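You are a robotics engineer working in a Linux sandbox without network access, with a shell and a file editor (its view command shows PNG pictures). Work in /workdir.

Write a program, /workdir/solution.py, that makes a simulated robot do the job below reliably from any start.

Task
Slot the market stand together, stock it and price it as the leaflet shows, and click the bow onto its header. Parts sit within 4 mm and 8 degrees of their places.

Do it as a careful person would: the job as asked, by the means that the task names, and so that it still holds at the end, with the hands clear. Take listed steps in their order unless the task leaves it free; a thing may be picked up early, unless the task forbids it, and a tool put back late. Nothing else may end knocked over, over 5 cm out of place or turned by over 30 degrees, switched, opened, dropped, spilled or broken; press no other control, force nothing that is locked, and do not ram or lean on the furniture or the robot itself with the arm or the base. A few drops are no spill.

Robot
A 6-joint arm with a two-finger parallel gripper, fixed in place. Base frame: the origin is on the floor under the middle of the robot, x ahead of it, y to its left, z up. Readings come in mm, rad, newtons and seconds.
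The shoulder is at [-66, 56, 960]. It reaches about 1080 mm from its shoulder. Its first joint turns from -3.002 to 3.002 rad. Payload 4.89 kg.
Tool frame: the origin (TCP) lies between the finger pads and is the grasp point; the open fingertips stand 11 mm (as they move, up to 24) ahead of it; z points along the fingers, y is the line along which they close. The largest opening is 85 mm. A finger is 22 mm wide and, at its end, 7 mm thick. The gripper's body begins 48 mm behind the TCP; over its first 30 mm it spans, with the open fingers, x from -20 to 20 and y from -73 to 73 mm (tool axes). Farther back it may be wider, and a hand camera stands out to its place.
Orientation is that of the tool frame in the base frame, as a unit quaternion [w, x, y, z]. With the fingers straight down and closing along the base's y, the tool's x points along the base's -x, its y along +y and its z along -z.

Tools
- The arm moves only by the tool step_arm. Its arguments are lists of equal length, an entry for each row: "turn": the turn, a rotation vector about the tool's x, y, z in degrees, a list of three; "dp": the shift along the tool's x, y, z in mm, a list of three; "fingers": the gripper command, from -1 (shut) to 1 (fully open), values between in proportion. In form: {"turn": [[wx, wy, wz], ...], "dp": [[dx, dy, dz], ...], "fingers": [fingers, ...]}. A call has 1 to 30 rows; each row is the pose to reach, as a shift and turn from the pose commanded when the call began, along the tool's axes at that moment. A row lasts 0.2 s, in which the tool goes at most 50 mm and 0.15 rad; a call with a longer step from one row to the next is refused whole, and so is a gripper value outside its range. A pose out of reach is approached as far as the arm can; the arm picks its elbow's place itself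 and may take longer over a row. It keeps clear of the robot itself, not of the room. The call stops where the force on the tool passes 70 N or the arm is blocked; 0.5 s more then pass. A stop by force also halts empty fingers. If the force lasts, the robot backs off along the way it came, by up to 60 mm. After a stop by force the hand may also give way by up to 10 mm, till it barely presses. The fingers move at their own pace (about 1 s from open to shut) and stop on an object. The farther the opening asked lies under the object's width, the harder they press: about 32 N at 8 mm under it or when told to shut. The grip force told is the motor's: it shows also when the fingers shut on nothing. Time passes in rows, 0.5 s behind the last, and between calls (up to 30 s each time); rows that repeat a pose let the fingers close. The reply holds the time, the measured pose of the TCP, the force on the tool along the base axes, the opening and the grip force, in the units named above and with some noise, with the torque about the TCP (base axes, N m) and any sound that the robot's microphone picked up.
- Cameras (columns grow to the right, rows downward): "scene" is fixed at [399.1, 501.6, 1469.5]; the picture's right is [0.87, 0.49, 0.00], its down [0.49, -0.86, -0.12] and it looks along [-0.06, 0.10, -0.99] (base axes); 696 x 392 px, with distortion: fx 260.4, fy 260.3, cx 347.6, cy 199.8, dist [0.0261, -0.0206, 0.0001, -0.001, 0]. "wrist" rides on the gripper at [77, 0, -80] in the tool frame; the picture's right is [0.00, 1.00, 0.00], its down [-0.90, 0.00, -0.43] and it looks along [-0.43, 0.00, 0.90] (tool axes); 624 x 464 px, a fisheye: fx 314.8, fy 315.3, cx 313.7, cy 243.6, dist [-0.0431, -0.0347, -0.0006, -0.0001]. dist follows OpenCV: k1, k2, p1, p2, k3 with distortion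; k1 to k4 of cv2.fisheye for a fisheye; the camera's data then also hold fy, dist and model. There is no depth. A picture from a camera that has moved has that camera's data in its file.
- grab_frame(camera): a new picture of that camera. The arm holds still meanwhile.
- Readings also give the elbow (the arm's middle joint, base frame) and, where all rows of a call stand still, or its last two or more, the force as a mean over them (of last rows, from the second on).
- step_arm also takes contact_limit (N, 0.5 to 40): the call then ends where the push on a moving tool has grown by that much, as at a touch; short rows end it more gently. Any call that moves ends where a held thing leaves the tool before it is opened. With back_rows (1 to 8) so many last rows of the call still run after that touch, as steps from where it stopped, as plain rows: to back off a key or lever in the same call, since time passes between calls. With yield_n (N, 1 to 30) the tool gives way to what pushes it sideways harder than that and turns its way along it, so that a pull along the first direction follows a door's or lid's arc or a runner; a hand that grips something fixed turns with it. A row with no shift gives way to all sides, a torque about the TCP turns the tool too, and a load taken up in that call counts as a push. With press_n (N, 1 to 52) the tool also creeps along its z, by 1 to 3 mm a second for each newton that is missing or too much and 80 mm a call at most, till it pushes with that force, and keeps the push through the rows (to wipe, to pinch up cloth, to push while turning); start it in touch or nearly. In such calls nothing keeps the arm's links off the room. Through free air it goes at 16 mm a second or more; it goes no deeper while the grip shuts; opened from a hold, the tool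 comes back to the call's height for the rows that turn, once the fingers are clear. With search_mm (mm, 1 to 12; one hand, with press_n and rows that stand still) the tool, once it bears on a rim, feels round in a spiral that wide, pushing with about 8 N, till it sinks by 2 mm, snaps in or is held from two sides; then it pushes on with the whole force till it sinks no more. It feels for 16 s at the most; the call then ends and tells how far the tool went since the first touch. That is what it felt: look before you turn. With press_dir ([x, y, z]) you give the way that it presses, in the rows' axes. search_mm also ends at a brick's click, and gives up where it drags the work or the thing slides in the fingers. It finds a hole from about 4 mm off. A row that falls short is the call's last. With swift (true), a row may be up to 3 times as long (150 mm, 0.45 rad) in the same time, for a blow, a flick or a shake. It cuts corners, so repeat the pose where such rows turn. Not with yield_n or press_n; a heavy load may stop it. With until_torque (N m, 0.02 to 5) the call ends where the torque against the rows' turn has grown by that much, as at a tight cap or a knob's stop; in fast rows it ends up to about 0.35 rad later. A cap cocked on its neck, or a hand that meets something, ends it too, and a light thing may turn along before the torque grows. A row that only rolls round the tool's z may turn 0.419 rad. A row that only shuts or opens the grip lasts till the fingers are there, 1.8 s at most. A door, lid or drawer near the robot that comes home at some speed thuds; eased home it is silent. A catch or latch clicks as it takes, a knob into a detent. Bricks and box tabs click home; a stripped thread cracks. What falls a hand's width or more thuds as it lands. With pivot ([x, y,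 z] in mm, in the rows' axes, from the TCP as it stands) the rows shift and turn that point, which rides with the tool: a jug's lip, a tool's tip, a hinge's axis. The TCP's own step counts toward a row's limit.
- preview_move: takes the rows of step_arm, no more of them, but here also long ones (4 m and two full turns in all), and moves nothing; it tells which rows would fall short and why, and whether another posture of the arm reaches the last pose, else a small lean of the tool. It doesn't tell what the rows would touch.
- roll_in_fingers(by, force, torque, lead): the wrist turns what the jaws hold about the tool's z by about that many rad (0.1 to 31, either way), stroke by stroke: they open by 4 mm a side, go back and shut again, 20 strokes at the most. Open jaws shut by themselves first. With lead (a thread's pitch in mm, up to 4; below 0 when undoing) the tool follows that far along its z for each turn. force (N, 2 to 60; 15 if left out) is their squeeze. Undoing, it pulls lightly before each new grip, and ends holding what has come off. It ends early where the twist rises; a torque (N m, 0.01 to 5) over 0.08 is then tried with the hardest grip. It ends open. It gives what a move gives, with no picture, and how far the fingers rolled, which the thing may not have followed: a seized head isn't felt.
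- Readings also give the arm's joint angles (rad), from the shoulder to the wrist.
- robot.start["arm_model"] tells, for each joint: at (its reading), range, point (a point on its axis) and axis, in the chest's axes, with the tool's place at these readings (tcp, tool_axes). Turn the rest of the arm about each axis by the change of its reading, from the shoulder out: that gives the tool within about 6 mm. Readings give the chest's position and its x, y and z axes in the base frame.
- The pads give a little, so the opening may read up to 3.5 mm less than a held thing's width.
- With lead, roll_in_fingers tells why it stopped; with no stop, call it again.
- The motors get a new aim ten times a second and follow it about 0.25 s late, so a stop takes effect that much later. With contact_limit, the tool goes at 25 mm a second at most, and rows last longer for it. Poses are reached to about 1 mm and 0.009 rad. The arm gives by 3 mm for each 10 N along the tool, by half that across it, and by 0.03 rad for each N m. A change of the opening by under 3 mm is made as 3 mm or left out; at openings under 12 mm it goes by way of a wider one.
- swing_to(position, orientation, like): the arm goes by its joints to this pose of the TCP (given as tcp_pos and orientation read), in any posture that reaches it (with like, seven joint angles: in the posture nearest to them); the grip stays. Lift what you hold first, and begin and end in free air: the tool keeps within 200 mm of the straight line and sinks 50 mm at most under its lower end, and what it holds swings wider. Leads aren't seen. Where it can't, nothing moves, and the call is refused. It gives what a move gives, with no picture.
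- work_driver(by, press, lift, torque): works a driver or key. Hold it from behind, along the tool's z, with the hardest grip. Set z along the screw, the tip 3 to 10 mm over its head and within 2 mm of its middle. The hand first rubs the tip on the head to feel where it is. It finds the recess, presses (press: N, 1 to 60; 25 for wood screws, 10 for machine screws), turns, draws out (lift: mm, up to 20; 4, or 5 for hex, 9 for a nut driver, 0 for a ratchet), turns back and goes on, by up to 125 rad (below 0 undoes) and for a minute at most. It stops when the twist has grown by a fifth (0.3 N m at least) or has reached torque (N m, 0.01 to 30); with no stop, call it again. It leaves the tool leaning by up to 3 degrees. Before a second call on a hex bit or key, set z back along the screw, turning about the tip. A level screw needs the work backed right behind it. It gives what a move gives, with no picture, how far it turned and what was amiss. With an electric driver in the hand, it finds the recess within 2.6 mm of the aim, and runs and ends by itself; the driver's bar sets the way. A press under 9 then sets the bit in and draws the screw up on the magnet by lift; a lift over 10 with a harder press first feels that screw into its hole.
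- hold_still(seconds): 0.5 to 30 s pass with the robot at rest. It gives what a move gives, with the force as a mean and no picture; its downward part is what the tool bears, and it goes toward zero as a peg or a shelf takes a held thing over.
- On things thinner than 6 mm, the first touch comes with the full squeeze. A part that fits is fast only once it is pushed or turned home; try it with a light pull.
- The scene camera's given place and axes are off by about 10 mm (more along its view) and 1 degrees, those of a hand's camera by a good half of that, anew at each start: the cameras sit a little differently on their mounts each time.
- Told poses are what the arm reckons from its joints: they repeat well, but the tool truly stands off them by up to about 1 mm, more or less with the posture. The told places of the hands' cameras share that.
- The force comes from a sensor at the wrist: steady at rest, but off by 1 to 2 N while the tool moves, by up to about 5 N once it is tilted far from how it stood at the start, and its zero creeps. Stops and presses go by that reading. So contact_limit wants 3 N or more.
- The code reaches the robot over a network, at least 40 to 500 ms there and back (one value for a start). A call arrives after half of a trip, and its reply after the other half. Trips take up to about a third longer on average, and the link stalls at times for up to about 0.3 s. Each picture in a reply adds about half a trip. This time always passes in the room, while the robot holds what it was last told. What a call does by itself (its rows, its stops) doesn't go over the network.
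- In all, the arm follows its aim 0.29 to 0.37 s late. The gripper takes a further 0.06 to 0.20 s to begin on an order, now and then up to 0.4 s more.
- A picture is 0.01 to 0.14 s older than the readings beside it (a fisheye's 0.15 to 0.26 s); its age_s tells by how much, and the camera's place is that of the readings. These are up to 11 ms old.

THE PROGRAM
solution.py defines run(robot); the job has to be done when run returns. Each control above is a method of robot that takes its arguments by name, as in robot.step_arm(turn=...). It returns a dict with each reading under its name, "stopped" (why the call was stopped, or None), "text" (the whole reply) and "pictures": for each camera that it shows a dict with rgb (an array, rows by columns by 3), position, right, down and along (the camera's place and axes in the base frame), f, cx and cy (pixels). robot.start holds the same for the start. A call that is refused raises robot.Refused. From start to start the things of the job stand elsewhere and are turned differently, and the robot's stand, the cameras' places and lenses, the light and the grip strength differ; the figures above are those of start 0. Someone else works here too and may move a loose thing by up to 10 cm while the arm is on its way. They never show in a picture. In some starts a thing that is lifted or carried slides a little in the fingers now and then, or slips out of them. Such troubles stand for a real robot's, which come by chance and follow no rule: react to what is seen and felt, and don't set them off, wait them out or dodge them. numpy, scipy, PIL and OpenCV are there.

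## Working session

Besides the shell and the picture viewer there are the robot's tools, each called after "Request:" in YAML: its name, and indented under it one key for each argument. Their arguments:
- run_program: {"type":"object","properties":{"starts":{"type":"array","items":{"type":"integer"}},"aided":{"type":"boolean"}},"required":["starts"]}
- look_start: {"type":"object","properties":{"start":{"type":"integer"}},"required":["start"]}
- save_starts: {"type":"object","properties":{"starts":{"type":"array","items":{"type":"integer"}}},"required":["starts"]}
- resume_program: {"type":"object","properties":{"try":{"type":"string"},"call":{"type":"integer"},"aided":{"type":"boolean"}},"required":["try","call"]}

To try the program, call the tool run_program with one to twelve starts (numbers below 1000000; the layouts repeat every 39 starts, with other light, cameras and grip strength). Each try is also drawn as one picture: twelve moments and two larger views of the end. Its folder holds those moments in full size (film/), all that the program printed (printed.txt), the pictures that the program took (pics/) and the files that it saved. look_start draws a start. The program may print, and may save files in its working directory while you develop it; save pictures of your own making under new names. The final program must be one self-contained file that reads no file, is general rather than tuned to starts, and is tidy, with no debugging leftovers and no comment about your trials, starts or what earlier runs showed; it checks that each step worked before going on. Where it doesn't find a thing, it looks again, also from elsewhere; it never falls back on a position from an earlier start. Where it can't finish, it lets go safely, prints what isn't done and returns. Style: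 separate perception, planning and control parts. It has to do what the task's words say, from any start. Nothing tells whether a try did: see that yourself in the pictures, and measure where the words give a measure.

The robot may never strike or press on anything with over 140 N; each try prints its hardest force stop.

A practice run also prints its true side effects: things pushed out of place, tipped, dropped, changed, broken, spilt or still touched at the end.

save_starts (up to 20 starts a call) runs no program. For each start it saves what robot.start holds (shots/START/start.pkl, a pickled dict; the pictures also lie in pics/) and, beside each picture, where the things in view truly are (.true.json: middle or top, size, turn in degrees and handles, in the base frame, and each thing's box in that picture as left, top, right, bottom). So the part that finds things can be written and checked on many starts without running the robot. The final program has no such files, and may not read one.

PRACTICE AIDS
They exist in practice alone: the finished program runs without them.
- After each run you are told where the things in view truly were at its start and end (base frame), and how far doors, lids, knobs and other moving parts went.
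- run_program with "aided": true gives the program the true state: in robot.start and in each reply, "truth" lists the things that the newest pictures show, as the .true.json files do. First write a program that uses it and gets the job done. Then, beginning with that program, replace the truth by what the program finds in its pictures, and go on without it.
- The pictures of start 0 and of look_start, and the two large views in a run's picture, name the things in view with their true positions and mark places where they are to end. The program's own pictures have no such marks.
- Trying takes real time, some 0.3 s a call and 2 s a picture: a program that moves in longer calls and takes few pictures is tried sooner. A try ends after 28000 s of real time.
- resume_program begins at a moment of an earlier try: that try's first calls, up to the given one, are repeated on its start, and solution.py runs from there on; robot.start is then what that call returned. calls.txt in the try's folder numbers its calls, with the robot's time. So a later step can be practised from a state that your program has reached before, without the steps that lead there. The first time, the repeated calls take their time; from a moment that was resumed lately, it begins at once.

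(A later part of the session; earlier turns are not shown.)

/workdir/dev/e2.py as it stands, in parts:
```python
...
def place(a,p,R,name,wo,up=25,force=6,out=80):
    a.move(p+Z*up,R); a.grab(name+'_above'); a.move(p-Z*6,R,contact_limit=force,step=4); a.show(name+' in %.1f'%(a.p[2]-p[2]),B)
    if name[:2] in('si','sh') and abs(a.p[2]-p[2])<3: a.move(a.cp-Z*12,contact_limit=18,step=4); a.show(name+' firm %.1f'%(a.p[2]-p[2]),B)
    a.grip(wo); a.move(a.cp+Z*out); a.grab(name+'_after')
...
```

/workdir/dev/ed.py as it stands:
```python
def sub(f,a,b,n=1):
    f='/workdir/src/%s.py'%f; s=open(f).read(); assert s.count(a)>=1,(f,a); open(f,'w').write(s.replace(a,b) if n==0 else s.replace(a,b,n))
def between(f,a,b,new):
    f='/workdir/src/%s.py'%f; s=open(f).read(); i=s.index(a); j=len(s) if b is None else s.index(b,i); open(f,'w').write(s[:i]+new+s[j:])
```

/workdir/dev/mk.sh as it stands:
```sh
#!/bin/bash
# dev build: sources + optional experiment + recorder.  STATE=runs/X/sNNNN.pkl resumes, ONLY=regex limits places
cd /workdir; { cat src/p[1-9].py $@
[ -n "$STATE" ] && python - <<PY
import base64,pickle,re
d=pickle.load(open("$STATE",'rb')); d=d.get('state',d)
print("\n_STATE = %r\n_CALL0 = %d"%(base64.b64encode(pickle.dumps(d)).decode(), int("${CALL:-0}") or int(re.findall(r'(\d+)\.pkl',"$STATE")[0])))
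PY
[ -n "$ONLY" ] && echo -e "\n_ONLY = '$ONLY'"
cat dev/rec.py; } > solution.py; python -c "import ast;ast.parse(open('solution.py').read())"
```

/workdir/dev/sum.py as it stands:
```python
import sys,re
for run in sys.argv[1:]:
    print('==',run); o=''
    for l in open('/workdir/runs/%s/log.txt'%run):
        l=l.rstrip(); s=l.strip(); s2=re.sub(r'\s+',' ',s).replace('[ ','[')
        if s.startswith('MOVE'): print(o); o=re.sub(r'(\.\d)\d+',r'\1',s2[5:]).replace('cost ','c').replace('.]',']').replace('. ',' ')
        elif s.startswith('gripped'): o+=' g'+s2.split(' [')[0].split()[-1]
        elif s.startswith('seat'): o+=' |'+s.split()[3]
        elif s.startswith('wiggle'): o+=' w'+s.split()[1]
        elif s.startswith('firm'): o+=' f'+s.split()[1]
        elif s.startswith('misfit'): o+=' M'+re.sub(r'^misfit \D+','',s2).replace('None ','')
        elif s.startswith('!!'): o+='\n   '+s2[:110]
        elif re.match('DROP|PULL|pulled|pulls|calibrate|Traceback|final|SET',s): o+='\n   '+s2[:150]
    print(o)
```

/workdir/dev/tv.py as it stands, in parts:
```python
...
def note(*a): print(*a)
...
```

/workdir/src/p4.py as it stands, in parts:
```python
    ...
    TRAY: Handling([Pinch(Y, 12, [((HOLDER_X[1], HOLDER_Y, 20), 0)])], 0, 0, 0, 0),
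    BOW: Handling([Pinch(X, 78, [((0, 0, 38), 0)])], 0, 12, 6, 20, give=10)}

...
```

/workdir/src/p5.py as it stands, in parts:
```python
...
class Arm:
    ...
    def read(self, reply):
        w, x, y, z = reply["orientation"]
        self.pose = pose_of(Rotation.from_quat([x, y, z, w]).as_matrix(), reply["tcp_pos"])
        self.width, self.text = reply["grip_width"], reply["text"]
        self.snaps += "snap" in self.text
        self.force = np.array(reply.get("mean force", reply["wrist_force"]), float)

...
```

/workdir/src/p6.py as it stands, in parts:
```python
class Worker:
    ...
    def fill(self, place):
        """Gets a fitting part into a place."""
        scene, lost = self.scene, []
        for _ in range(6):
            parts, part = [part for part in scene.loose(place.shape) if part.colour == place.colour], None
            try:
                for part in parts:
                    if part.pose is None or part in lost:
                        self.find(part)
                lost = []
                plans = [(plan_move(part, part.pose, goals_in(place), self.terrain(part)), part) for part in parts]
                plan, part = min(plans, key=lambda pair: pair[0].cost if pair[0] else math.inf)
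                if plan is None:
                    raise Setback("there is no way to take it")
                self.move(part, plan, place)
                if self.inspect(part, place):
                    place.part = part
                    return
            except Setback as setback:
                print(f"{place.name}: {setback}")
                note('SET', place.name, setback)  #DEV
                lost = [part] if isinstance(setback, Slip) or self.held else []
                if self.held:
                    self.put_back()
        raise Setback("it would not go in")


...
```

Request:
resume_program:
  try: "029_start1056"
  call: 567
  aided: true

```text
start 1056: the program ran to its end; ended at 978 s after 27 calls; force stops 0; side effects: none; picture: runs/033_start1056/film.png
truly, at the start (base frame, mm): plywood stand base middle [444.0, 542.0, 769.0], turned -40.0 degrees; stepped side middle [559.0, 401.0, 884.0], turned -44.0 degrees; stepped side middle [585.0, 376.0, 884.0], turned -44.0 degrees; pink header board middle [770.0, 434.0, 799.0], turned -44.0 degrees; teal name strip middle [750.0, 413.0, 781.0], turned -44.0 degrees; white stand shelf middle [158.0, 708.0, 783.0], turned -49.0 degrees; pink bath fizzer middle [636.0, 265.0, 790.0], turned -44.0 degrees; blue bath fizzer middle [680.0, 221.0, 790.0], turned -44.0 degrees; yellow bath fizzer middle [591.0, 308.0, 790.0], turned -44.0 degrees; yellow price card middle [590.0, 232.0, 792.0], turned -44.0 degrees; white stand shelf middle [188.0, 789.0, 783.0], turned -48.0 degrees; green votive candle middle [726.0, 269.0, 793.0], turned -44.0 degrees; orange votive candle middle [637.0, 355.0, 793.0], turned -44.0 degrees; purple votive candle middle [682.0,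 312.0, 793.0], turned -44.0 degrees; green price card middle [630.0, 192.0, 792.0], turned -44.0 degrees; white stand shelf middle [250.0, 846.0, 783.0], turned -48.0 degrees
truly, at the end (base frame, mm): plywood stand base middle [444.0, 542.0, 769.0], turned -40.0 degrees; stepped side middle [358.0, 613.0, 883.0], turned -40.0 degrees; stepped side middle [530.0, 470.0, 883.0], turned -40.0 degrees; pink header board middle [511.0, 622.0, 992.0], turned -40.0 degrees; teal name strip middle [378.0, 462.0, 794.0], turned -39.0 degrees; white stand shelf middle [404.0, 493.0, 815.0], turned -40.0 degrees; pink bath fizzer middle [344.0, 542.0, 835.0], turned 21.0 degrees; blue bath fizzer middle [384.0, 509.0, 835.0], turned 21.0 degrees; yellow bath fizzer middle [424.0, 476.0, 835.0], turned 21.0 degrees; yellow price card middle [457.0, 434.0, 836.0], turned -40.0 degrees; white stand shelf middle [444.0, 541.0, 850.0], turned -40.0 degrees; green votive candle middle [384.0, 590.0, 872.0], turned -40.0 degrees; orange votive candle middle [424.0, 557.0, 872.0], turned -39.0 degrees; purple votive candle middle [463.0, 525.0, 872.0], turned -38.0 degrees; green price card middle [499.0, 485.0, 871.0], turned -39.0 degrees; white stand shelf middle [482.0, 589.0, 885.0], turned -39.0 degrees
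calls 594 pics 4 cpu 2 time 977.4
```

```bash
cd /workdir && cut -c1-130 runs/033_start1056/log.txt | head -40; awk '{print $1,$(NF-1),$NF}' runs/033_start1056/steps.txt | head -30 | tr '\n' ';'
```

```text
FILL bow after call 567
MOVE bow cost 3.9 [ 0. -8. 35.] 0.0 85 [70. -0.  0.]
   pic 0 call 571 t 934.8
  confirm bow 0.59 1.0 [-0.3 -0.4  1. ] [-0.1  1.1 -1.1]
   pic 1 call 575 t 939.4
  confirm bow 0.54 1.0 [0.2 0.5 0. ] [ 1.7 -1.1 -0.1]
  confirm bow 0.57 1.0 [-0.1  0.2 -0. ] [ 0.3  0.1 -0.5]
  gripped bow 69.2 [ 0.5 -0.3 -1.1] [-0.   0.1 -0.1]
   pic 2 call 584 t 962.8
  in hand 0.66 [-1.5  0.2 -0.3] [ 0.  -1.   0.1] 0.64
  confirm header 0.42 0.89 [-0.   0.1 -0. ] [ 0.1 -0.   0. ]
  place moved [ 0.2  0.  -0. ] [ 0.1 -0.   0. ]
!! call 588 968.9 [508.2, 618.0, 1050.4] 78.8 heard: snap
  seat 0 left -0.1 [-2.9 -0.6  5.6]
    firm -0.3 [-3.9 -2.5 20. ]
   pic 3 call 594 t 977.4
  misfit bow 0.64 1.0 [ 0.3 -0.4  0.8] [   0.5   -0.2 -179.6]
  confirm bow 0.59 1.0 [ 0.2 -0.1  0. ] [-0. -0.  0.]
568 85.2 0.0;569 85.2 0.0;570 85.2 0.1;572 85.2 0.1;573 85.2 0.1;574 85.2 0.1;576 68.8 2.9;577 69.2 3.2;578 68.8 1.4;579 68.8 1.9;580 68.8 1.5;581 68.8 1.6;582 78.4 34.5;583 78.8 36.4;585 78.8 35.7;586 78.8 36.4;587 78.8 36.0;588 changed by;589 78.8 36.2;590 85.2 0.2;591 85.2 0.0;592 85.2 0.0;593 85.2 0.1;
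```

```bash
cd /workdir && python - <<'EOF'
exec(open('/workdir/dev/ed.py').read())
sub('p4','give=10)}','give=14)}')
sub('p6','''                note('SET', place.name, setback)  #DEV
''','''                note('SET', place.name, setback)  #DEV
                if "was not found" in str(setback):
                    raise
''')
EOF
dev/mk.sh
```

```text
(no output)
```

Request:
run_program:
  starts: [1201,1220,1270,1315,1351,1401,1442,1452,1502,1551]
  aided: true

```text
start 1201: the program ran to its end; ended at 739 s after 509 calls; force stops 0; side effects: none; picture: runs/034_start1201/film.png
truly, at the start (base frame, mm): plywood stand base middle [510.0, 676.0, 769.0], turned -46.0 degrees; stepped side middle [638.0, 559.0, 884.0], turned -45.0 degrees; stepped side middle [663.0, 534.0, 884.0], turned -45.0 degrees; pink header board middle [849.0, 590.0, 799.0], turned -45.0 degrees; teal name strip middle [828.0, 569.0, 781.0], turned -45.0 degrees; white stand shelf middle [202.0, 842.0, 783.0], turned 134.0 degrees; pink bath fizzer middle [713.0, 422.0, 790.0], turned -45.0 degrees; blue bath fizzer middle [757.0, 378.0, 790.0], turned -45.0 degrees; yellow bath fizzer middle [669.0, 465.0, 790.0], turned -45.0 degrees; yellow price card middle [667.0, 389.0, 792.0], turned -45.0 degrees; white stand shelf middle [296.0, 891.0, 783.0], turned -46.0 degrees; green votive candle middle [803.0, 425.0, 793.0], turned -45.0 degrees; orange votive candle middle [715.0, 512.0, 793.0], turned -45.0 degrees; purple votive candle middle [759.0, 469.0, 793.0], turned -45.0 degrees; green price card middle [707.0, 349.0, 792.0], turned -45.0 degrees; white stand shelf middle [358.0, 950.0, 783.0], turned -46.0 degrees
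truly, at the end (base frame, mm): plywood stand base middle [510.0, 676.0, 769.0], turned -46.0 degrees; stepped side middle [587.0, 594.0, 883.0], turned -46.0 degrees; stepped side middle [432.0, 756.0, 883.0], turned -46.0 degrees; pink header board middle [849.0, 590.0, 799.0], turned -45.0 degrees; teal name strip middle [828.0, 570.0, 781.0], turned -45.0 degrees; white stand shelf middle [507.0, 673.0, 850.0], turned -46.0 degrees; pink bath fizzer middle [409.0, 687.0, 835.0], turned 14.0 degrees; blue bath fizzer middle [445.0, 649.0, 835.0], turned -76.0 degrees; yellow bath fizzer middle [481.0, 611.0, 835.0], turned 14.0 degrees; yellow price card middle [512.0, 568.0, 836.0], turned -47.0 degrees; white stand shelf middle [464.0, 630.0, 815.0], turned -46.0 degrees; green votive candle middle [453.0, 729.0, 872.0], turned -46.0 degrees; orange votive candle middle [488.0, 692.0, 872.0], turned -46.0 degrees; purple votive candle middle [525.0, 654.0, 872.0], turned -46.0 degrees; green price card middle [556.0, 612.0, 871.0], turned -46.0 degrees; white stand shelf middle [553.0, 716.0, 885.0], turned -46.0 degrees
name strip: there is no way to take it
name strip: there is no way to take it
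name strip: there is no way to take it
name strip: there is no way to take it
name strip: there is no way to take it
name strip: there is no way to take it
Not done: name strip, as it would not go in.
header: there is no way to take it
header: there is no way to take it
header: there is no way to take it
header: there is no way to take it
header: there is no way to take it
header: there is no way to take it
Not done: header, as it would not go in.
Not done: bow, as what it rests on is missing.
calls 509 pics 84 cpu 38 time 739.2

start 1220: the program ran to its end; ended at 1139 s after 673 calls; force stops 0; side effects: none; picture: runs/034_start1220/film.png
truly, at the start (base frame, mm): plywood stand base middle [368.0, 707.0, 769.0], turned -45.0 degrees; stepped side middle [494.0, 546.0, 884.0], turned -46.0 degrees; stepped side middle [518.0, 520.0, 884.0], turned -46.0 degrees; pink header board middle [705.0, 571.0, 799.0], turned -46.0 degrees; teal name strip middle [684.0, 551.0, 781.0], turned -46.0 degrees; white stand shelf middle [87.0, 858.0, 783.0], turned -45.0 degrees; pink bath fizzer middle [565.0, 406.0, 790.0], turned -46.0 degrees; blue bath fizzer middle [608.0, 362.0, 790.0], turned -46.0 degrees; yellow bath fizzer middle [522.0, 451.0, 790.0], turned -46.0 degrees; yellow price card middle [518.0, 375.0, 792.0], turned -46.0 degrees; white stand shelf middle [169.0, 903.0, 783.0], turned 139.0 degrees; green votive candle middle [656.0, 407.0, 793.0], turned -46.0 degrees; orange votive candle middle [570.0, 497.0, 793.0], turned -46.0 degrees; purple votive candle middle [613.0, 452.0, 793.0], turned -46.0 degrees; green price card middle [557.0, 334.0, 792.0], turned -46.0 degrees; white stand shelf middle [207.0, 978.0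, 783.0], turned -45.0 degrees
truly, at the end (base frame, mm): plywood stand base middle [368.0, 707.0, 769.0], turned -45.0 degrees; stepped side middle [447.0, 628.0, 883.0], turned -45.0 degrees; stepped side middle [288.0, 786.0, 883.0], turned -45.0 degrees; pink header board middle [441.0, 781.0, 992.0], turned -45.0 degrees; teal name strip middle [294.0, 633.0, 794.0], turned -45.0 degrees; white stand shelf middle [323.0, 663.0, 815.0], turned -45.0 degrees; pink bath fizzer middle [267.0, 718.0, 835.0], turned 16.0 degrees; blue bath fizzer middle [305.0, 681.0, 835.0], turned -15.0 degrees; yellow bath fizzer middle [342.0, 644.0, 835.0], turned -14.0 degrees; yellow price card middle [373.0, 602.0, 836.0], turned -45.0 degrees; white stand shelf middle [366.0, 706.0, 850.0], turned -45.0 degrees; green votive candle middle [310.0, 761.0, 872.0], turned -45.0 degrees; orange votive candle middle [348.0, 724.0, 872.0], turned -45.0 degrees; purple votive candle middle [384.0, 688.0, 872.0], turned -45.0 degrees; green price card middle [416.0, 645.0, 871.0], turned -45.0 degrees; white stand shelf middle [410.0, 750.0, 885.0], turned -45.0 degrees
name strip: the fingers met something
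name strip: the fingers met something
calls 673 pics 114 cpu 50 time 1138.3

start 1270: the program ran to its end; ended at 860 s after 589 calls; force stops 0; side effects: none; picture: runs/034_start1270/film.png
truly, at the start (base frame, mm): plywood stand base middle [285.0, 640.0, 769.0], turned -44.0 degrees; stepped side middle [416.0, 498.0, 884.0], turned -45.0 degrees; stepped side middle [441.0, 473.0, 884.0], turned -45.0 degrees; pink header board middle [627.0, 528.0, 799.0], turned -45.0 degrees; teal name strip middle [606.0, 508.0, 781.0], turned -45.0 degrees; white stand shelf middle [-21.0, 816.0, 783.0], turned 126.0 degrees; pink bath fizzer middle [491.0, 361.0, 790.0], turned -45.0 degrees; blue bath fizzer middle [534.0, 317.0, 790.0], turned -45.0 degrees; yellow bath fizzer middle [447.0, 405.0, 790.0], turned -45.0 degrees; yellow price card middle [444.0, 329.0, 792.0], turned -45.0 degrees; white stand shelf middle [65.0, 845.0, 783.0], turned -48.0 degrees; green votive candle middle [581.0, 364.0, 793.0], turned -45.0 degrees; orange votive candle middle [493.0, 451.0, 793.0], turned -45.0 degrees; purple votive candle middle [537.0, 408.0, 793.0], turned -45.0 degrees; green price card middle [485.0, 288.0, 792.0], turned -45.0 degrees; white stand shelf middle [127.0, 903.0, 783.0], turned -48.0 degrees
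truly, at the end (base frame, mm): plywood stand base middle [285.0, 640.0, 769.0], turned -44.0 degrees; stepped side middle [204.0, 717.0, 883.0], turned -44.0 degrees; stepped side middle [366.0, 562.0, 883.0], turned -44.0 degrees; pink header board middle [357.0, 715.0, 992.0], turned -44.0 degrees; teal name strip middle [213.0, 565.0, 794.0], turned -44.0 degrees; white stand shelf middle [283.0, 639.0, 850.0], turned -44.0 degrees; pink bath fizzer middle [184.0, 648.0, 835.0], turned 17.0 degrees; blue bath fizzer middle [222.0, 613.0, 835.0], turned -135.0 degrees; yellow bath fizzer middle [261.0, 576.0, 835.0], turned -13.0 degrees; yellow price card middle [292.0, 535.0, 836.0], turned -43.0 degrees; white stand shelf middle [241.0, 595.0, 815.0], turned -44.0 degrees; green votive candle middle [226.0, 692.0, 872.0], turned -43.0 degrees; orange votive candle middle [264.0, 657.0, 872.0], turned -44.0 degrees; purple votive candle middle [302.0, 620.0, 872.0], turned -45.0 degrees; green price card middle [335.0, 579.0, 871.0], turned -44.0 degrees; white stand shelf middle [327.0, 683.0, 885.0], turned -44.0 degrees
calls 589 pics 96 cpu 44 time 859.7

start 1315: the program ran to its end; ended at 1168 s after 608 calls; force stops 0; side effects: none; picture: runs/034_start1315/film.png
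truly, at the start (base frame, mm): plywood stand base middle [332.0, 653.0, 769.0], turned -40.0 degrees; stepped side middle [463.0, 531.0, 884.0], turned -45.0 degrees; stepped side middle [488.0, 506.0, 884.0], turned -45.0 degrees; pink header board middle [674.0, 562.0, 799.0], turned -45.0 degrees; teal name strip middle [654.0, 541.0, 781.0], turned -45.0 degrees; white stand shelf middle [39.0, 793.0, 783.0], turned 127.0 degrees; pink bath fizzer middle [538.0, 394.0, 790.0], turned -45.0 degrees; blue bath fizzer middle [582.0, 350.0, 790.0], turned -45.0 degrees; yellow bath fizzer middle [494.0, 438.0, 790.0], turned -45.0 degrees; yellow price card middle [491.0, 362.0, 792.0], turned -45.0 degrees; white stand shelf middle [148.0, 861.0, 783.0], turned -43.0 degrees; green votive candle middle [628.0, 397.0, 793.0], turned -45.0 degrees; orange votive candle middle [540.0, 484.0, 793.0], turned -45.0 degrees; purple votive candle middle [584.0, 441.0, 793.0], turned -45.0 degrees; green price card middle [532.0, 321.0, 792.0], turned -45.0 degrees; white stand shelf middle [172.0, 943.0, 783.0], turned -45.0 degrees
truly, at the end (base frame, mm): plywood stand base middle [332.0, 653.0, 769.0], turned -40.0 degrees; stepped side middle [417.0, 580.0, 883.0], turned -40.0 degrees; stepped side middle [246.0, 725.0, 883.0], turned -40.0 degrees; pink header board middle [399.0, 732.0, 992.0], turned -40.0 degrees; teal name strip middle [264.0, 573.0, 794.0], turned -40.0 degrees; white stand shelf middle [290.0, 604.0, 815.0], turned -41.0 degrees; pink bath fizzer middle [231.0, 655.0, 835.0], turned 20.0 degrees; blue bath fizzer middle [271.0, 621.0, 835.0], turned 80.0 degrees; yellow bath fizzer middle [310.0, 586.0, 835.0], turned -10.0 degrees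; yellow price card middle [344.0, 548.0, 836.0], turned -41.0 degrees; white stand shelf middle [330.0, 651.0, 850.0], turned -40.0 degrees; green votive candle middle [271.0, 701.0, 872.0], turned -39.0 degrees; orange votive candle middle [310.0, 668.0, 872.0], turned -40.0 degrees; purple votive candle middle [351.0, 634.0, 872.0], turned -40.0 degrees; green price card middle [384.0, 595.0, 871.0], turned -40.0 degrees; white stand shelf middle [371.0, 698.0, 885.0], turned -40.0 degrees
calls 608 pics 102 cpu 44 time 1167.3

start 1351: the program ran to its end; ended at 1213 s after 779 calls; force stops 0; side effects: none; picture: runs/034_start1351/film.png
truly, at the start (base frame, mm): plywood stand base middle [297.0, 707.0, 769.0], turned -45.0 degrees; stepped side middle [416.0, 569.0, 884.0], turned -45.0 degrees; stepped side middle [442.0, 543.0, 884.0], turned -45.0 degrees; pink header board middle [627.0, 599.0, 799.0], turned -45.0 degrees; teal name strip middle [607.0, 578.0, 781.0], turned -45.0 degrees; white stand shelf middle [16.0, 858.0, 783.0], turned -45.0 degrees; pink bath fizzer middle [491.0, 431.0, 790.0], turned -45.0 degrees; blue bath fizzer middle [526.0, 379.0, 790.0], turned 151.0 degrees; yellow bath fizzer middle [447.0, 475.0, 790.0], turned -45.0 degrees; yellow price card middle [444.0, 399.0, 792.0], turned -45.0 degrees; white stand shelf middle [76.0, 918.0, 783.0], turned -45.0 degrees; green votive candle middle [581.0, 434.0, 793.0], turned -45.0 degrees; orange votive candle middle [494.0, 522.0, 793.0], turned -45.0 degrees; purple votive candle middle [537.0, 478.0, 793.0], turned -45.0 degrees; green price card middle [485.0, 359.0, 792.0], turned -45.0 degrees; white stand shelf middle [152.0, 945.0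, 783.0], turned -45.0 degrees
truly, at the end (base frame, mm): plywood stand base middle [297.0, 707.0, 769.0], turned -45.0 degrees; stepped side middle [376.0, 628.0, 883.0], turned -45.0 degrees; stepped side middle [218.0, 786.0, 883.0], turned -45.0 degrees; pink header board middle [371.0, 781.0, 992.0], turned -45.0 degrees; teal name strip middle [223.0, 634.0, 794.0], turned -45.0 degrees; white stand shelf middle [252.0, 662.0, 815.0], turned -45.0 degrees; pink bath fizzer middle [197.0, 717.0, 835.0], turned 16.0 degrees; blue bath fizzer middle [234.0, 680.0, 835.0], turned -150.0 degrees; yellow bath fizzer middle [271.0, 642.0, 835.0], turned -14.0 degrees; yellow price card middle [302.0, 601.0, 836.0], turned -45.0 degrees; white stand shelf middle [296.0, 706.0, 850.0], turned -45.0 degrees; green votive candle middle [241.0, 760.0, 872.0], turned -45.0 degrees; orange votive candle middle [278.0, 723.0, 872.0], turned -47.0 degrees; purple votive candle middle [315.0, 687.0, 872.0], turned -47.0 degrees; green price card middle [343.0, 643.0, 871.0], turned -45.0 degrees; white stand shelf middle [339.0, 750.0, 885.0], turned -45.0 degrees
name strip: the fingers met something
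bow: it does not go into its place
calls 779 pics 121 cpu 55 time 1213.1

start 1401: the program ran to its end; ended at 841 s after 577 calls; force stops 0; side effects: none; picture: runs/034_start1401/film.png
truly, at the start (base frame, mm): plywood stand base middle [332.0, 601.0, 769.0], turned -45.0 degrees; stepped side middle [461.0, 468.0, 884.0], turned -49.0 degrees; stepped side middle [485.0, 441.0, 884.0], turned -49.0 degrees; pink header board middle [673.0, 484.0, 799.0], turned -49.0 degrees; teal name strip middle [652.0, 465.0, 781.0], turned -49.0 degrees; white stand shelf middle [52.0, 752.0, 783.0], turned -45.0 degrees; pink bath fizzer middle [526.0, 326.0, 790.0], turned -49.0 degrees; blue bath fizzer middle [567.0, 279.0, 790.0], turned -49.0 degrees; yellow bath fizzer middle [471.0, 358.0, 790.0], turned 54.0 degrees; yellow price card middle [478.0, 297.0, 792.0], turned -49.0 degrees; white stand shelf middle [112.0, 812.0, 783.0], turned -45.0 degrees; green votive candle middle [617.0, 323.0, 793.0], turned -49.0 degrees; orange votive candle middle [535.0, 416.0, 793.0], turned -49.0 degrees; purple votive candle middle [576.0, 369.0, 793.0], turned -49.0 degrees; green price card middle [515.0, 254.0, 792.0], turned -49.0 degrees; white stand shelf middle [172.0, 872.0, 783.0], turned -45.0 degrees
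truly, at the end (base frame, mm): plywood stand base middle [332.0, 601.0, 769.0], turned -45.0 degrees; stepped side middle [411.0, 521.0, 883.0], turned -45.0 degrees; stepped side middle [253.0, 680.0, 883.0], turned -45.0 degrees; pink header board middle [406.0, 674.0, 992.0], turned -45.0 degrees; teal name strip middle [259.0, 527.0, 794.0], turned -45.0 degrees; white stand shelf middle [287.0, 555.0, 815.0], turned -45.0 degrees; pink bath fizzer middle [232.0, 610.0, 835.0], turned 15.0 degrees; blue bath fizzer middle [269.0, 574.0, 835.0], turned 14.0 degrees; yellow bath fizzer middle [306.0, 536.0, 835.0], turned 88.0 degrees; yellow price card middle [337.0, 494.0, 836.0], turned -45.0 degrees; white stand shelf middle [331.0, 599.0, 850.0], turned -45.0 degrees; green votive candle middle [275.0, 653.0, 872.0], turned -44.0 degrees; orange votive candle middle [312.0, 617.0, 872.0], turned -46.0 degrees; purple votive candle middle [348.0, 580.0, 872.0], turned -45.0 degrees; green price card middle [381.0, 538.0, 871.0], turned -45.0 degrees; white stand shelf middle [374.0, 643.0, 885.0], turned -45.0 degrees
calls 577 pics 95 cpu 44 time 840.6

start 1442: the program ran to its end; ended at 1247 s after 794 calls; force stops 0; side effects: none; picture: runs/034_start1442/film.png
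truly, at the start (base frame, mm): plywood stand base middle [472.0, 661.0, 769.0], turned -42.0 degrees; stepped side middle [606.0, 525.0, 884.0], turned -45.0 degrees; stepped side middle [632.0, 500.0, 884.0], turned -45.0 degrees; pink header board middle [817.0, 555.0, 799.0], turned -45.0 degrees; teal name strip middle [797.0, 534.0, 781.0], turned -45.0 degrees; white stand shelf middle [185.0, 818.0, 783.0], turned -45.0 degrees; pink bath fizzer middle [680.0, 387.0, 790.0], turned -45.0 degrees; blue bath fizzer middle [724.0, 343.0, 790.0], turned -45.0 degrees; yellow bath fizzer middle [637.0, 431.0, 790.0], turned -45.0 degrees; yellow price card middle [634.0, 355.0, 792.0], turned -45.0 degrees; white stand shelf middle [245.0, 878.0, 783.0], turned -45.0 degrees; green votive candle middle [771.0, 390.0, 793.0], turned -45.0 degrees; orange votive candle middle [693.0, 483.0, 793.0], turned -130.0 degrees; purple votive candle middle [727.0, 434.0, 793.0], turned -45.0 degrees; green price card middle [674.0, 315.0, 792.0], turned -45.0 degrees; white stand shelf middle [284.0, 959.0, 783.0], turned 135.0 degrees
truly, at the end (base frame, mm): plywood stand base middle [447.0, 634.0, 769.0], turned -41.0 degrees; stepped side middle [531.0, 559.0, 883.0], turned -41.0 degrees; stepped side middle [362.0, 707.0, 883.0], turned -41.0 degrees; pink header board middle [514.0, 711.0, 992.0], turned -41.0 degrees; teal name strip middle [378.0, 555.0, 794.0], turned -41.0 degrees; white stand shelf middle [404.0, 585.0, 815.0], turned -41.0 degrees; pink bath fizzer middle [345.0, 637.0, 835.0], turned 19.0 degrees; blue bath fizzer middle [384.0, 602.0, 835.0], turned 19.0 degrees; yellow bath fizzer middle [423.0, 567.0, 835.0], turned 19.0 degrees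; yellow price card middle [456.0, 527.0, 836.0], turned -41.0 degrees; white stand shelf middle [445.0, 632.0, 850.0], turned -41.0 degrees; green votive candle middle [385.0, 683.0, 872.0], turned -41.0 degrees; orange votive candle middle [425.0, 649.0, 872.0], turned -126.0 degrees; purple votive candle middle [464.0, 614.0, 872.0], turned -41.0 degrees; green price card middle [498.0, 573.0, 871.0], turned -41.0 degrees; white stand shelf middle [486.0, 678.0, 885.0], turned -41.0 degrees
name strip: the fingers met something
back shelf: it slipped out of the fingers
back shelf: stopped in row 2: the held thing left the tool; the commanded pose is now the measured one
green lotion: it is not where it was seen
calls 794 pics 135 cpu 57 time 1246.5

start 1452: the program ran to its end; ended at 1175 s after 656 calls; force stops 0; side effects: none; picture: runs/034_start1452/film.png
truly, at the start (base frame, mm): plywood stand base middle [290.0, 683.0, 769.0], turned -46.0 degrees; stepped side middle [420.0, 554.0, 884.0], turned -42.0 degrees; stepped side middle [446.0, 530.0, 884.0], turned -42.0 degrees; pink header board middle [629.0, 595.0, 799.0], turned -42.0 degrees; teal name strip middle [609.0, 573.0, 781.0], turned -42.0 degrees; white stand shelf middle [23.0, 844.0, 783.0], turned -43.0 degrees; pink bath fizzer middle [501.0, 420.0, 790.0], turned -42.0 degrees; blue bath fizzer middle [547.0, 379.0, 790.0], turned -42.0 degrees; yellow bath fizzer middle [455.0, 462.0, 790.0], turned -42.0 degrees; yellow price card middle [456.0, 386.0, 792.0], turned -42.0 degrees; white stand shelf middle [42.0, 919.0, 783.0], turned -43.0 degrees; green votive candle middle [591.0, 428.0, 793.0], turned -42.0 degrees; orange votive candle middle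 [499.0, 511.0, 793.0], turned -42.0 degrees; purple votive candle middle [545.0, 469.0, 793.0], turned -42.0 degrees; green price card middle [499.0, 347.0, 792.0], turned -42.0 degrees; white stand shelf middle [140.0, 968.0, 783.0], turned -43.0 degrees
truly, at the end (base frame, mm): plywood stand base middle [290.0, 683.0, 769.0], turned -46.0 degrees; stepped side middle [368.0, 603.0, 883.0], turned -46.0 degrees; stepped side middle [211.0, 763.0, 883.0], turned -46.0 degrees; pink header board middle [364.0, 756.0, 992.0], turned -46.0 degrees; teal name strip middle [215.0, 610.0, 794.0], turned -46.0 degrees; white stand shelf middle [288.0, 683.0, 850.0], turned -46.0 degrees; pink bath fizzer middle [189.0, 694.0, 835.0], turned 15.0 degrees; blue bath fizzer middle [226.0, 658.0, 835.0], turned -135.0 degrees; yellow bath fizzer middle [263.0, 620.0, 835.0], turned -14.0 degrees; yellow price card middle [294.0, 578.0, 836.0], turned -46.0 degrees; white stand shelf middle [333.0, 725.0, 885.0], turned -45.0 degrees; green votive candle middle [234.0, 737.0, 872.0], turned -45.0 degrees; orange votive candle middle [269.0, 702.0, 872.0], turned -45.0 degrees; purple votive candle middle [307.0, 663.0, 872.0], turned -46.0 degrees; green price card middle [338.0, 621.0, 871.0], turned -45.0 degrees; white stand shelf middle [245.0, 639.0, 815.0], turned -46.0 degrees
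name strip: the fingers met something
blue lotion: it is not where it was seen
calls 656 pics 111 cpu 62 time 1174.8

start 1502: the program ran to its end; ended at 943 s after 620 calls; force stops 0; side effects: stock board on the floor; stand bow on the floor; picture: runs/034_start1502/film.png
truly, at the start (base frame, mm): plywood stand base middle [509.0, 637.0, 769.0], turned -45.0 degrees; stepped side middle [621.0, 476.0, 884.0], turned -42.0 degrees; stepped side middle [648.0, 452.0, 884.0], turned -42.0 degrees; pink header board middle [830.0, 517.0, 799.0], turned -42.0 degrees; teal name strip middle [811.0, 496.0, 781.0], turned -42.0 degrees; white stand shelf middle [191.0, 810.0, 783.0], turned -44.0 degrees; pink bath fizzer middle [703.0, 343.0, 790.0], turned -42.0 degrees; blue bath fizzer middle [749.0, 301.0, 790.0], turned -42.0 degrees; yellow bath fizzer middle [657.0, 384.0, 790.0], turned -42.0 degrees; yellow price card middle [658.0, 308.0, 792.0], turned -42.0 degrees; white stand shelf middle [250.0, 871.0, 783.0], turned -44.0 degrees; green votive candle middle [793.0, 350.0, 793.0], turned -42.0 degrees; orange votive candle middle [701.0, 433.0, 793.0], turned -42.0 degrees; purple votive candle middle [747.0, 392.0, 793.0], turned -42.0 degrees; green price card middle [700.0, 270.0, 792.0], turned -42.0 degrees; white stand shelf middle [309.0, 933.0, 783.0], turned -44.0 degrees
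truly, at the end (base frame, mm): plywood stand base middle [469.0, 649.0, 769.0], turned -36.0 degrees; stepped side middle [377.0, 714.0, 883.0], turned -36.0 degrees; stepped side middle [560.0, 583.0, 883.0], turned -36.0 degrees; pink header board middle [887.0, 198.0, 763.0], turned 144.0 degrees; teal name strip middle [407.0, 565.0, 794.0], turned -36.0 degrees; white stand shelf middle [431.0, 597.0, 815.0], turned -36.0 degrees; pink bath fizzer middle [368.0, 643.0, 835.0], turned -24.0 degrees; blue bath fizzer middle [409.0, 613.0, 835.0], turned 84.0 degrees; yellow bath fizzer middle [451.0, 582.0, 835.0], turned 33.0 degrees; yellow price card middle [491.0, 548.0, 836.0], turned -36.0 degrees; white stand shelf middle [468.0, 647.0, 850.0], turned -36.0 degrees; green votive candle middle [419.0, 684.0, 882.0], turned -22.0 degrees; orange votive candle middle [485.0, 636.0, 881.0], turned -22.0 degrees; purple votive candle middle [528.0, 621.0, 882.0], turned -38.0 degrees; green price card middle [524.0, 593.0, 871.0], turned -36.0 degrees; white stand shelf middle [504.0, 698.0, 885.0], turned -36.0 degrees
name strip: the fingers met something
header: it slipped out of the fingers
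header: it was not found
Not done: header, as it was not found.
Not done: bow, as what it rests on is missing.
calls 620 pics 109 cpu 47 time 942.8

start 1551: the program ran to its end; ended at 1225 s after 829 calls; force stops 0; side effects: none; picture: runs/034_start1551/film.png
truly, at the start (base frame, mm): plywood stand base middle [437.0, 703.0, 769.0], turned -44.0 degrees; stepped side middle [568.0, 580.0, 884.0], turned -50.0 degrees; stepped side middle [592.0, 553.0, 884.0], turned -50.0 degrees; pink header board middle [781.0, 593.0, 799.0], turned -50.0 degrees; teal name strip middle [759.0, 574.0, 781.0], turned -50.0 degrees; white stand shelf middle [159.0, 837.0, 783.0], turned -43.0 degrees; pink bath fizzer middle [631.0, 437.0, 790.0], turned -50.0 degrees; blue bath fizzer middle [671.0, 390.0, 790.0], turned -50.0 degrees; yellow bath fizzer middle [591.0, 485.0, 790.0], turned -50.0 degrees; yellow price card middle [583.0, 409.0, 792.0], turned -50.0 degrees; white stand shelf middle [217.0, 899.0, 783.0], turned -43.0 degrees; green votive candle middle [722.0, 433.0, 793.0], turned -50.0 degrees; orange votive candle middle [642.0, 527.0, 793.0], turned -50.0 degrees; purple votive candle middle [682.0, 480.0, 793.0], turned -50.0 degrees; green price card middle [619.0, 365.0, 792.0], turned -50.0 degrees; white stand shelf middle [275.0, 961.0, 783.0], turned -43.0 degrees
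truly, at the end (base frame, mm): plywood stand base middle [425.0, 691.0, 769.0], turned -44.0 degrees; stepped side middle [504.0, 613.0, 883.0], turned -44.0 degrees; stepped side middle [343.0, 768.0, 883.0], turned -44.0 degrees; pink header board middle [762.0, 641.0, 799.0], turned -44.0 degrees; teal name strip middle [352.0, 616.0, 794.0], turned -44.0 degrees; white stand shelf middle [379.0, 645.0, 815.0], turned -44.0 degrees; pink bath fizzer middle [322.0, 699.0, 835.0], turned 16.0 degrees; blue bath fizzer middle [360.0, 662.0, 835.0], turned 16.0 degrees; yellow bath fizzer middle [398.0, 626.0, 835.0], turned -23.0 degrees; white stand shelf middle [422.0, 689.0, 850.0], turned -44.0 degrees; green votive candle middle [365.0, 743.0, 872.0], turned -43.0 degrees; orange votive candle middle [403.0, 708.0, 872.0], turned -41.0 degrees; purple votive candle middle [441.0, 672.0, 872.0], turned -44.0 degrees; white stand shelf middle [465.0, 735.0, 885.0], turned -44.0 degrees; blue mini lotion middle [409.0, 788.0, 918.0], turned -44.0 degrees; pink mini lotion middle [444.0, 752.0, 909.0], turned 5.0 degrees
yellow fizzer: it is not where it was seen
pink lotion: it is not in its place
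pink lotion: there is no way to take it
pink lotion: there is no way to take it
pink lotion: there is no way to take it
pink lotion: there is no way to take it
pink lotion: there is no way to take it
Not done: pink lotion, as it would not go in.
green lotion: it is not where it was seen
green lotion: it slipped out of the fingers
yellow card: it is not where it was seen
yellow card: it was not found
Not done: yellow card, as it was not found.
green card: it is not where it was seen
green card: it was not found
Not done: green card, as it was not found.
blue card: the fingers met something
blue card: it was not found
Not done: blue card, as it was not found.
header: the fingers met something
header: it was not found
Not done: header, as it was not found.
Not done: bow, as what it rests on is missing.
calls 829 pics 168 cpu 60 time 1225.0
```

```bash
cd /workdir; python dev/sum.py 034_start1502 | cut -c1-200 | grep -v 'fizzer\|card' ; sed -n '/FILL header/,$p' runs/034_start1502/log.txt | head -24 | cut -c1-150
```

```text
== 034_start1502

   calibrate 0.5948141813278198 [7.9 -1.8 4.1] [-0.1 0.5 -0.5]
   calibrate 0.8448975086212158 [8. -1.9 4. ] [-0.1 0.4 -0.5] 3
left side c0.0 [0 -3 64] 0 20.0 [0 -0 14] g6.1 |0.4 f0.4 M0.71 [-0.1 -0.2 0.4] [-0.1 0. 0.1]
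right side c0.0 [0 -3 64] 0 20.0 [0 -0 -2] g6.1 |0.2 f0.2 M0.76 [0.1 0.6 0.4] [0.3 -0.1 -0. ]
name strip c5.8 [0 0 19] 0 20.0 [-1 -5 97]
   SET name strip the fingers met something
name strip c7.3 [1 0 14] 6 12 [-1 -5 97] g6.1 |-0.2 f-0.2 M0.68 0.85 [-0. 0. 0.6] [-0.4 -0.1 -0. ]
middle shelf c0.3 [0 0 1] 0 70.0 [0 -0 -83] g56.1 |0.5 f0.5 M0.89 [0.5 0.4 0.3] [-0. -0. -0.1]
   pulls [(100.0, 0, 0), (np.float64(8.40543766418965), 20, 0), (np.float64(7.468130212633354), 40, 0), (107.0, 0, 35)]
   PULL middle shelf 40 cost 0.5 g56.1
   pulled 0.6956768035888672 [0. -36.8 0. ] [0. 0. 0.] [0. 0.9 0. ] [0. 0. 0.]
front shelf c0.3 [0 0 1] 0 70.0 [0 -0 -84] g56.1 |-0.0 f-0.0 M0.88 [0.3 0. 0.6] [0. -0.1 0.2]
back shelf c3.1 [18 0 1] 6 72.0 [1 15 -86] g57.1 |3.7 f-1.0 M0.86 [0.2 0.2 0.5] [0.1 -0. 0.1]
green candle c0.3 [-1 2 24] 0 54.0 [14 5 -18] g39.7 |0.4 f0.4 M0.59 0.92 [1.1 -0.2 -0.3] [0.8 -0.5 0. ]
orange candle c2.2 [0 0 24] 0 54.0 [0 -0 48] g39.7 |-0.1 f-0.1 M0.50 0.5 [-0.8 -0.4 0.5] [0.1 0. -0. ]
purple candle c0.7 [0 0 24] 0 54.0 [0 -0 44] g39.7 |-0.5 f-0.5 M0.64 0.89 [-1.2 -0.8 0.2] [0.1 -0. 0. ]
blue lotion c0.1 [0 0 27] 0 54.0 [0 -0 -29] g39.7 |1.4 f1.4 M0.45 0.76 [-0.8 0.3 0.6] [0.5 0.7 0. ]
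pink lotion c0.1 [0 0 27] 0 54.0 [0 -0 67] g39.7 |0.4 f0.4 M0.37 0.6 [-0.9 0.6 1. ] [-0.2 -0.1 -0. ]
green lotion c0.1 [0 0 27] 0 54.0 [0 -0 64] g39.7 |0.6 f0.6 M0.42 0.62 [-0.7 1. 1.1] [-0.1 -0.4 -0. ]
   pulls [(np.float64(3.961848996196789), 0, 0)]
header c4.0 [-1 0 36] 6 30.4 [0 5 95] g6.1
   !! call 583 888.2 [624.9, 483.8, 971.2] 8.0 heard: thud
   !! call 584 891.2 [578.2, 618.8, 1032.1] 0.0 heard: thud, thud, thud, thud
   !! call 584 891.2 [578.2, 618.8, 1032.1] 0.0 stopped in row 13: the held thing left the tool; the commanded po
   DROP header [61.4 72.8 211.5] [1.1 0.7 1. ]
   SET header it slipped out of the fingers
   !! call 585 892.3 [578.2, 618.9, 1032.1] 0.0 heard: thud
   SET header it was not found
   SET not done header it was not found
   SET not done bow what it rests on is missing
FILL header after call 570
MOVE header cost 4.0 [-1.  0. 36.] 6 30.452846326765346 [ 0.  5. 95.]
   pic 98 call 574 t 872.1
  confirm header 0.62 0.65 [-0.   0.9  0. ] [-0.9  0.  -0. ]
   pic 99 call 578 t 876.0
  confirm header 0.51 0.59 [-0.  -0.2 -0. ] [ 0.1  0.  -0.1]
  confirm header 0.56 0.65 [0.  0.1 0. ] [-0.1 -0.   0.1]
  gripped header 6.1 [ 0.3  0.8 -0.3] [ 0.2 -0.   0.1]
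!! call 583 888.2 [624.9, 483.8, 971.2] 8.0 heard: thud
!! call 584 891.2 [578.2, 618.8, 1032.1] 0.0 heard: thud, thud, thud, thud
!! call 584 891.2 [578.2, 618.8, 1032.1] 0.0 stopped in row 13: the held thing left the tool; the commanded pose is now the measured one
DROP header [ 61.4  72.8 211.5] [1.1 0.7 1. ]
SET header it slipped out of the fingers
!! call 585 892.3 [578.2, 618.9, 1032.1] 0.0 heard: thud
   pic 100 call 588 t 896.8
   pic 101 call 592 t 901.5
   pic 102 call 596 t 907.5
  confirm header 0.01 0.0 [0. 0. 0.] [ 0. -0.  0.]
  search header 0.19 0.49 [-250.2  102.     2.4] [-69.2 -70.   73.5]
   pic 103 call 600 t 914.0
   pic 104 call 604 t 919.6
   pic 105 call 608 t 925.2
  confirm header 0.02 0.0 [-0.1  0.   0. ] [-0. -0.  0.]
  search header 0.15 0.19 [-271.5    1.9  134.4] [ 60.7 -83.1 -84.2]
```

View /workdir/runs/034_start1502/film.png

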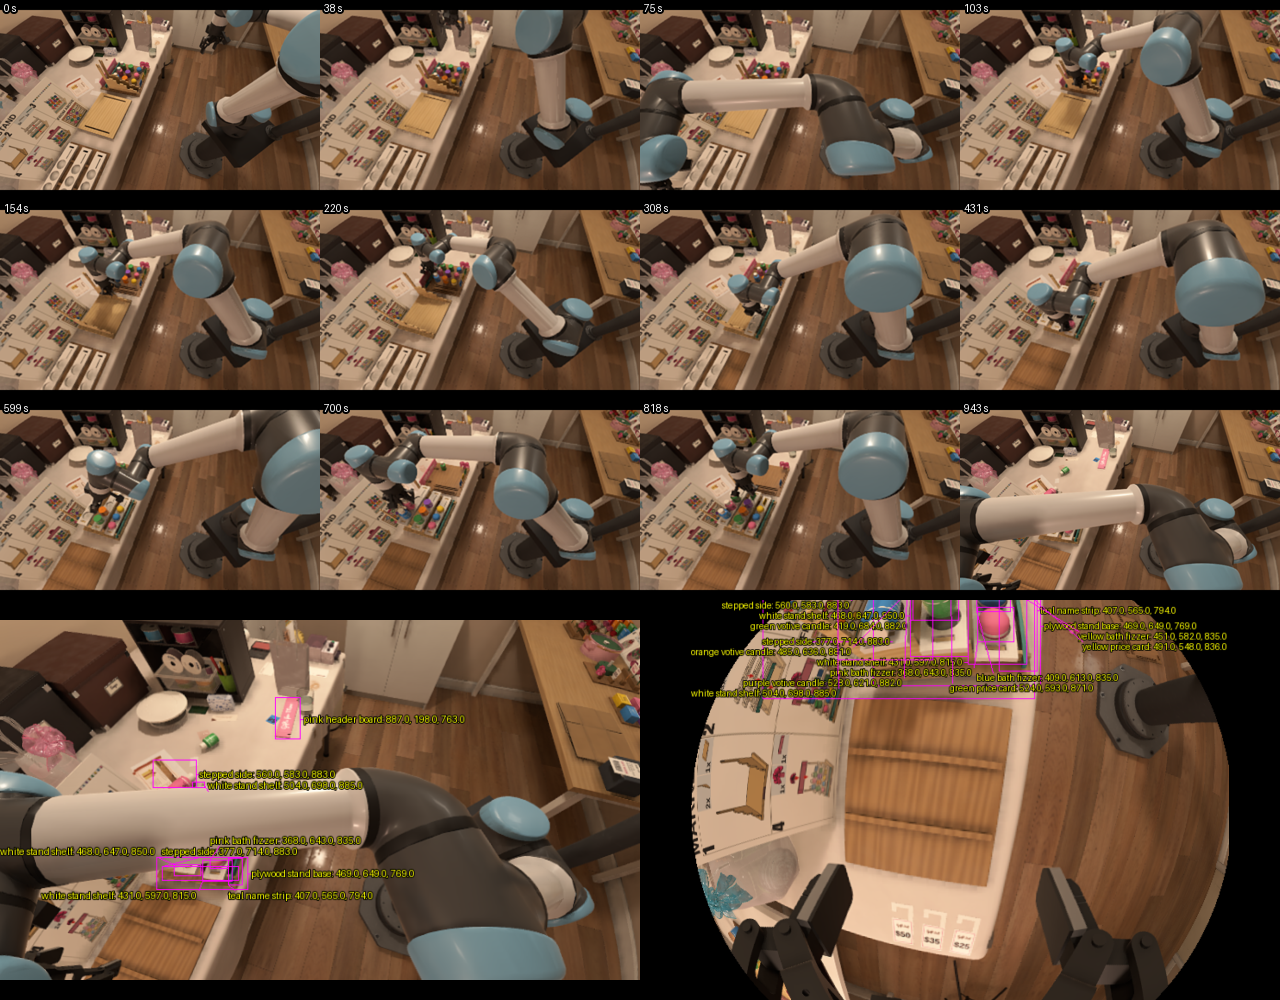

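```bash
cd /workdir && awk '$1>=576 && $1<=585' runs/034_start1502/steps.txt | cut -c1-170 | sed 's/  */ /g'; python dev/sum.py 034_start1551 | cut -c1-170 | grep -v 'fizzer\|candle\|calib\|side'
```

```text
576 875.0 rows 5 [-2.1 -2.2 23.8] [-0. -0. -0.] -0.28 {'contact_limit': 5} -> [828.5, 515.4, 828.5] [0.1, 0.5, 0.1] [-0.08, 0.02, 0.01] 30.0 0.1 
577 876.0 rows 1 [-0. 0. 0.] [0. 0. 0.] -0.28 -> [828.5, 515.4, 828.6] [0.0, 0.5, 0.1] [-0.08, -0.01, 0.01] 30.0 0.0 
579 877.8 rows 1 [-0.1 -0.3 0.1] [ 0. 0. -0.1] -1.0 -> [828.4, 515.3, 828.5] [1.1, 1.0, 0.0] [-0.13, 0.03, 0.02] 6.1 36.6 
580 878.8 rows 1 [0. 0. 0.] [0. 0. 0.] -1.0 -> [828.4, 515.3, 828.5] [1.3, 1.2, 0.3] [-0.13, 0.04, 0.04] 6.1 36.6 
581 880.2 rows 3 [ 1.4 -0. -15.9] [0. 0. 0.] -1.0 -> [827.2, 513.9, 843.9] [0.0, 0.2, -1.3] [-0.03, 0.01, -0.01] 6.1 35.2 
582 881.2 rows 1 [ 0.4 0.4 -4.5] [ 0. -0. -0.] -1.0 -> [827.3, 513.8, 848.5] [0.3, 0.8, -1.2] [-0.11, 0.06, -0.01] 6.1 36.8 
583 888.2 rows 30 [ 147.5 -144.8 -117.3] [1.8 0.2 2. ] -1.0 -> [624.9, 483.8, 971.2] [8.2, -13.4, 5.1] [-0.29, -0.38, 0.29] 8.0 37.6 
584 891.2 rows 20 [190.6 101.8 -79.4] [ 3.1 -0.4 1. ] -1.0 -> [578.2, 618.8, 1032.1] [0.2, 0.0, -0.8] [0.0, 0.04, 0.0] 0.0 29.1 stopped in row 13: the held thing left t
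585 892.3 rows 1 [0. 0. 0.] [-0. 0. -0.] -1.0 -> [578.2, 618.9, 1032.1] [-0.1, 0.4, -0.7] [-0.06, -0.02, 0.0] 0.0 30.4 
== 034_start1551

name strip c7.3 [1 0 14] 6 12 [-1 -5 -76] g5.9 |-0.4 f-0.4 M0.82 0.86 [0.1 -0.2 0.3] [-0.5 -0. -0.1]
middle shelf c0.2 [0 0 1] 0 70.0 [0 -0 -77] g56.0 |1.0 f0.9 M0.90 [-0. -0.4 0.1] [0.1 0.1 -0.1]
   pulls [(np.float64(8.108946376897002), 0, 0), (np.float64(7.614797946950674), 20, 0), (np.float64(8.045495632631082), 40, 0), (np.float64(12.822885286
   PULL middle shelf 20 cost 0.4 g56.0
   pulled 0.7514111399650574 [0.2 -16.7 0. ] [0. 0. 0.1] [-0.2 0.7 0. ] [0. 0. 0.1]
front shelf c0.4 [-2 0 1] 0 70.0 [2 10 -78] g56.0 |0.9 f0.8 M0.91 [-0.4 -0.3 0.2] [0.1 0.1 0. ]
back shelf c3.8 [17 0 2] 9 73.1 [3 20 -80] g57.0 |2.3 f-4.7 M0.89 [-0.4 0.4 0.1] [0. 0. -0.1]
blue lotion c0.0 [0 0 27] 0 54.0 [0 -0 -23] g39.9 |0.4 f0.4 M0.52 0.78 [0.2 0.5 0.9] [-0.1 0.4 0. ]
pink lotion c0.1 [0 0 27] 0 54.0 [0 -0 -37] g39.9 |1.2 f1.5 M0.17 0.65 [0.8 -0.6 -0.8] [1. 0.6 -0. ]
   SET pink lotion it is not in its place
   SET pink lotion there is no way to take it
   SET pink lotion there is no way to take it
   SET pink lotion there is no way to take it
   SET pink lotion there is no way to take it
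   SET pink lotion there is no way to take it
   SET not done pink lotion it would not go in
green lotion c0.2 [0 0 27] 0 54.0 [0 -0 70]
   SET green lotion it is not where it was seen
green lotion c5.1 [0 2 27] 0 54.0 [5 -14 70] g39.9
   !! call 563 826.3 [822.6, 506.8, 887.5] 0.0 stopped in row 4: the held thing left the tool; the commanded pose
   DROP green lotion [416.1 147.4 78.1] [-0. -0.1 -5.7]
   SET green lotion it slipped out of the fingers
green lotion c5.1 [0 2 27] 0 54.0 [5 -14 70] g39.9 |0.9 f0.9 M0.44 0.61 [-1.2 0.7 1. ] [0.5 -0.2 -60.1]
yellow card c0.6 [0 0 33] 0 16.0 [0 -0 -82]
   SET yellow card it is not where it was seen
   SET yellow card it was not found
   SET not done yellow card it was not found
green card c0.6 [0 0 33] 0 16.0 [0 -0 97]
   SET green card it is not where it was seen
   SET green card it was not found
   SET not done green card it was not found
blue card c0.6 [0 0 33] 0 16.0 [0 -0 -83]
   SET blue card the fingers met something
   SET blue card it was not found
   SET not done blue card it was not found
   pulls [(np.float64(5.744387748376826), 0, 0)]
header c5.7 [-5 0 38] 9 35.6 [6 34 -80]
   SET header the fingers met something
   SET header it was not found
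   SET not done header it was not found
   SET not done bow what it rests on is missing
```

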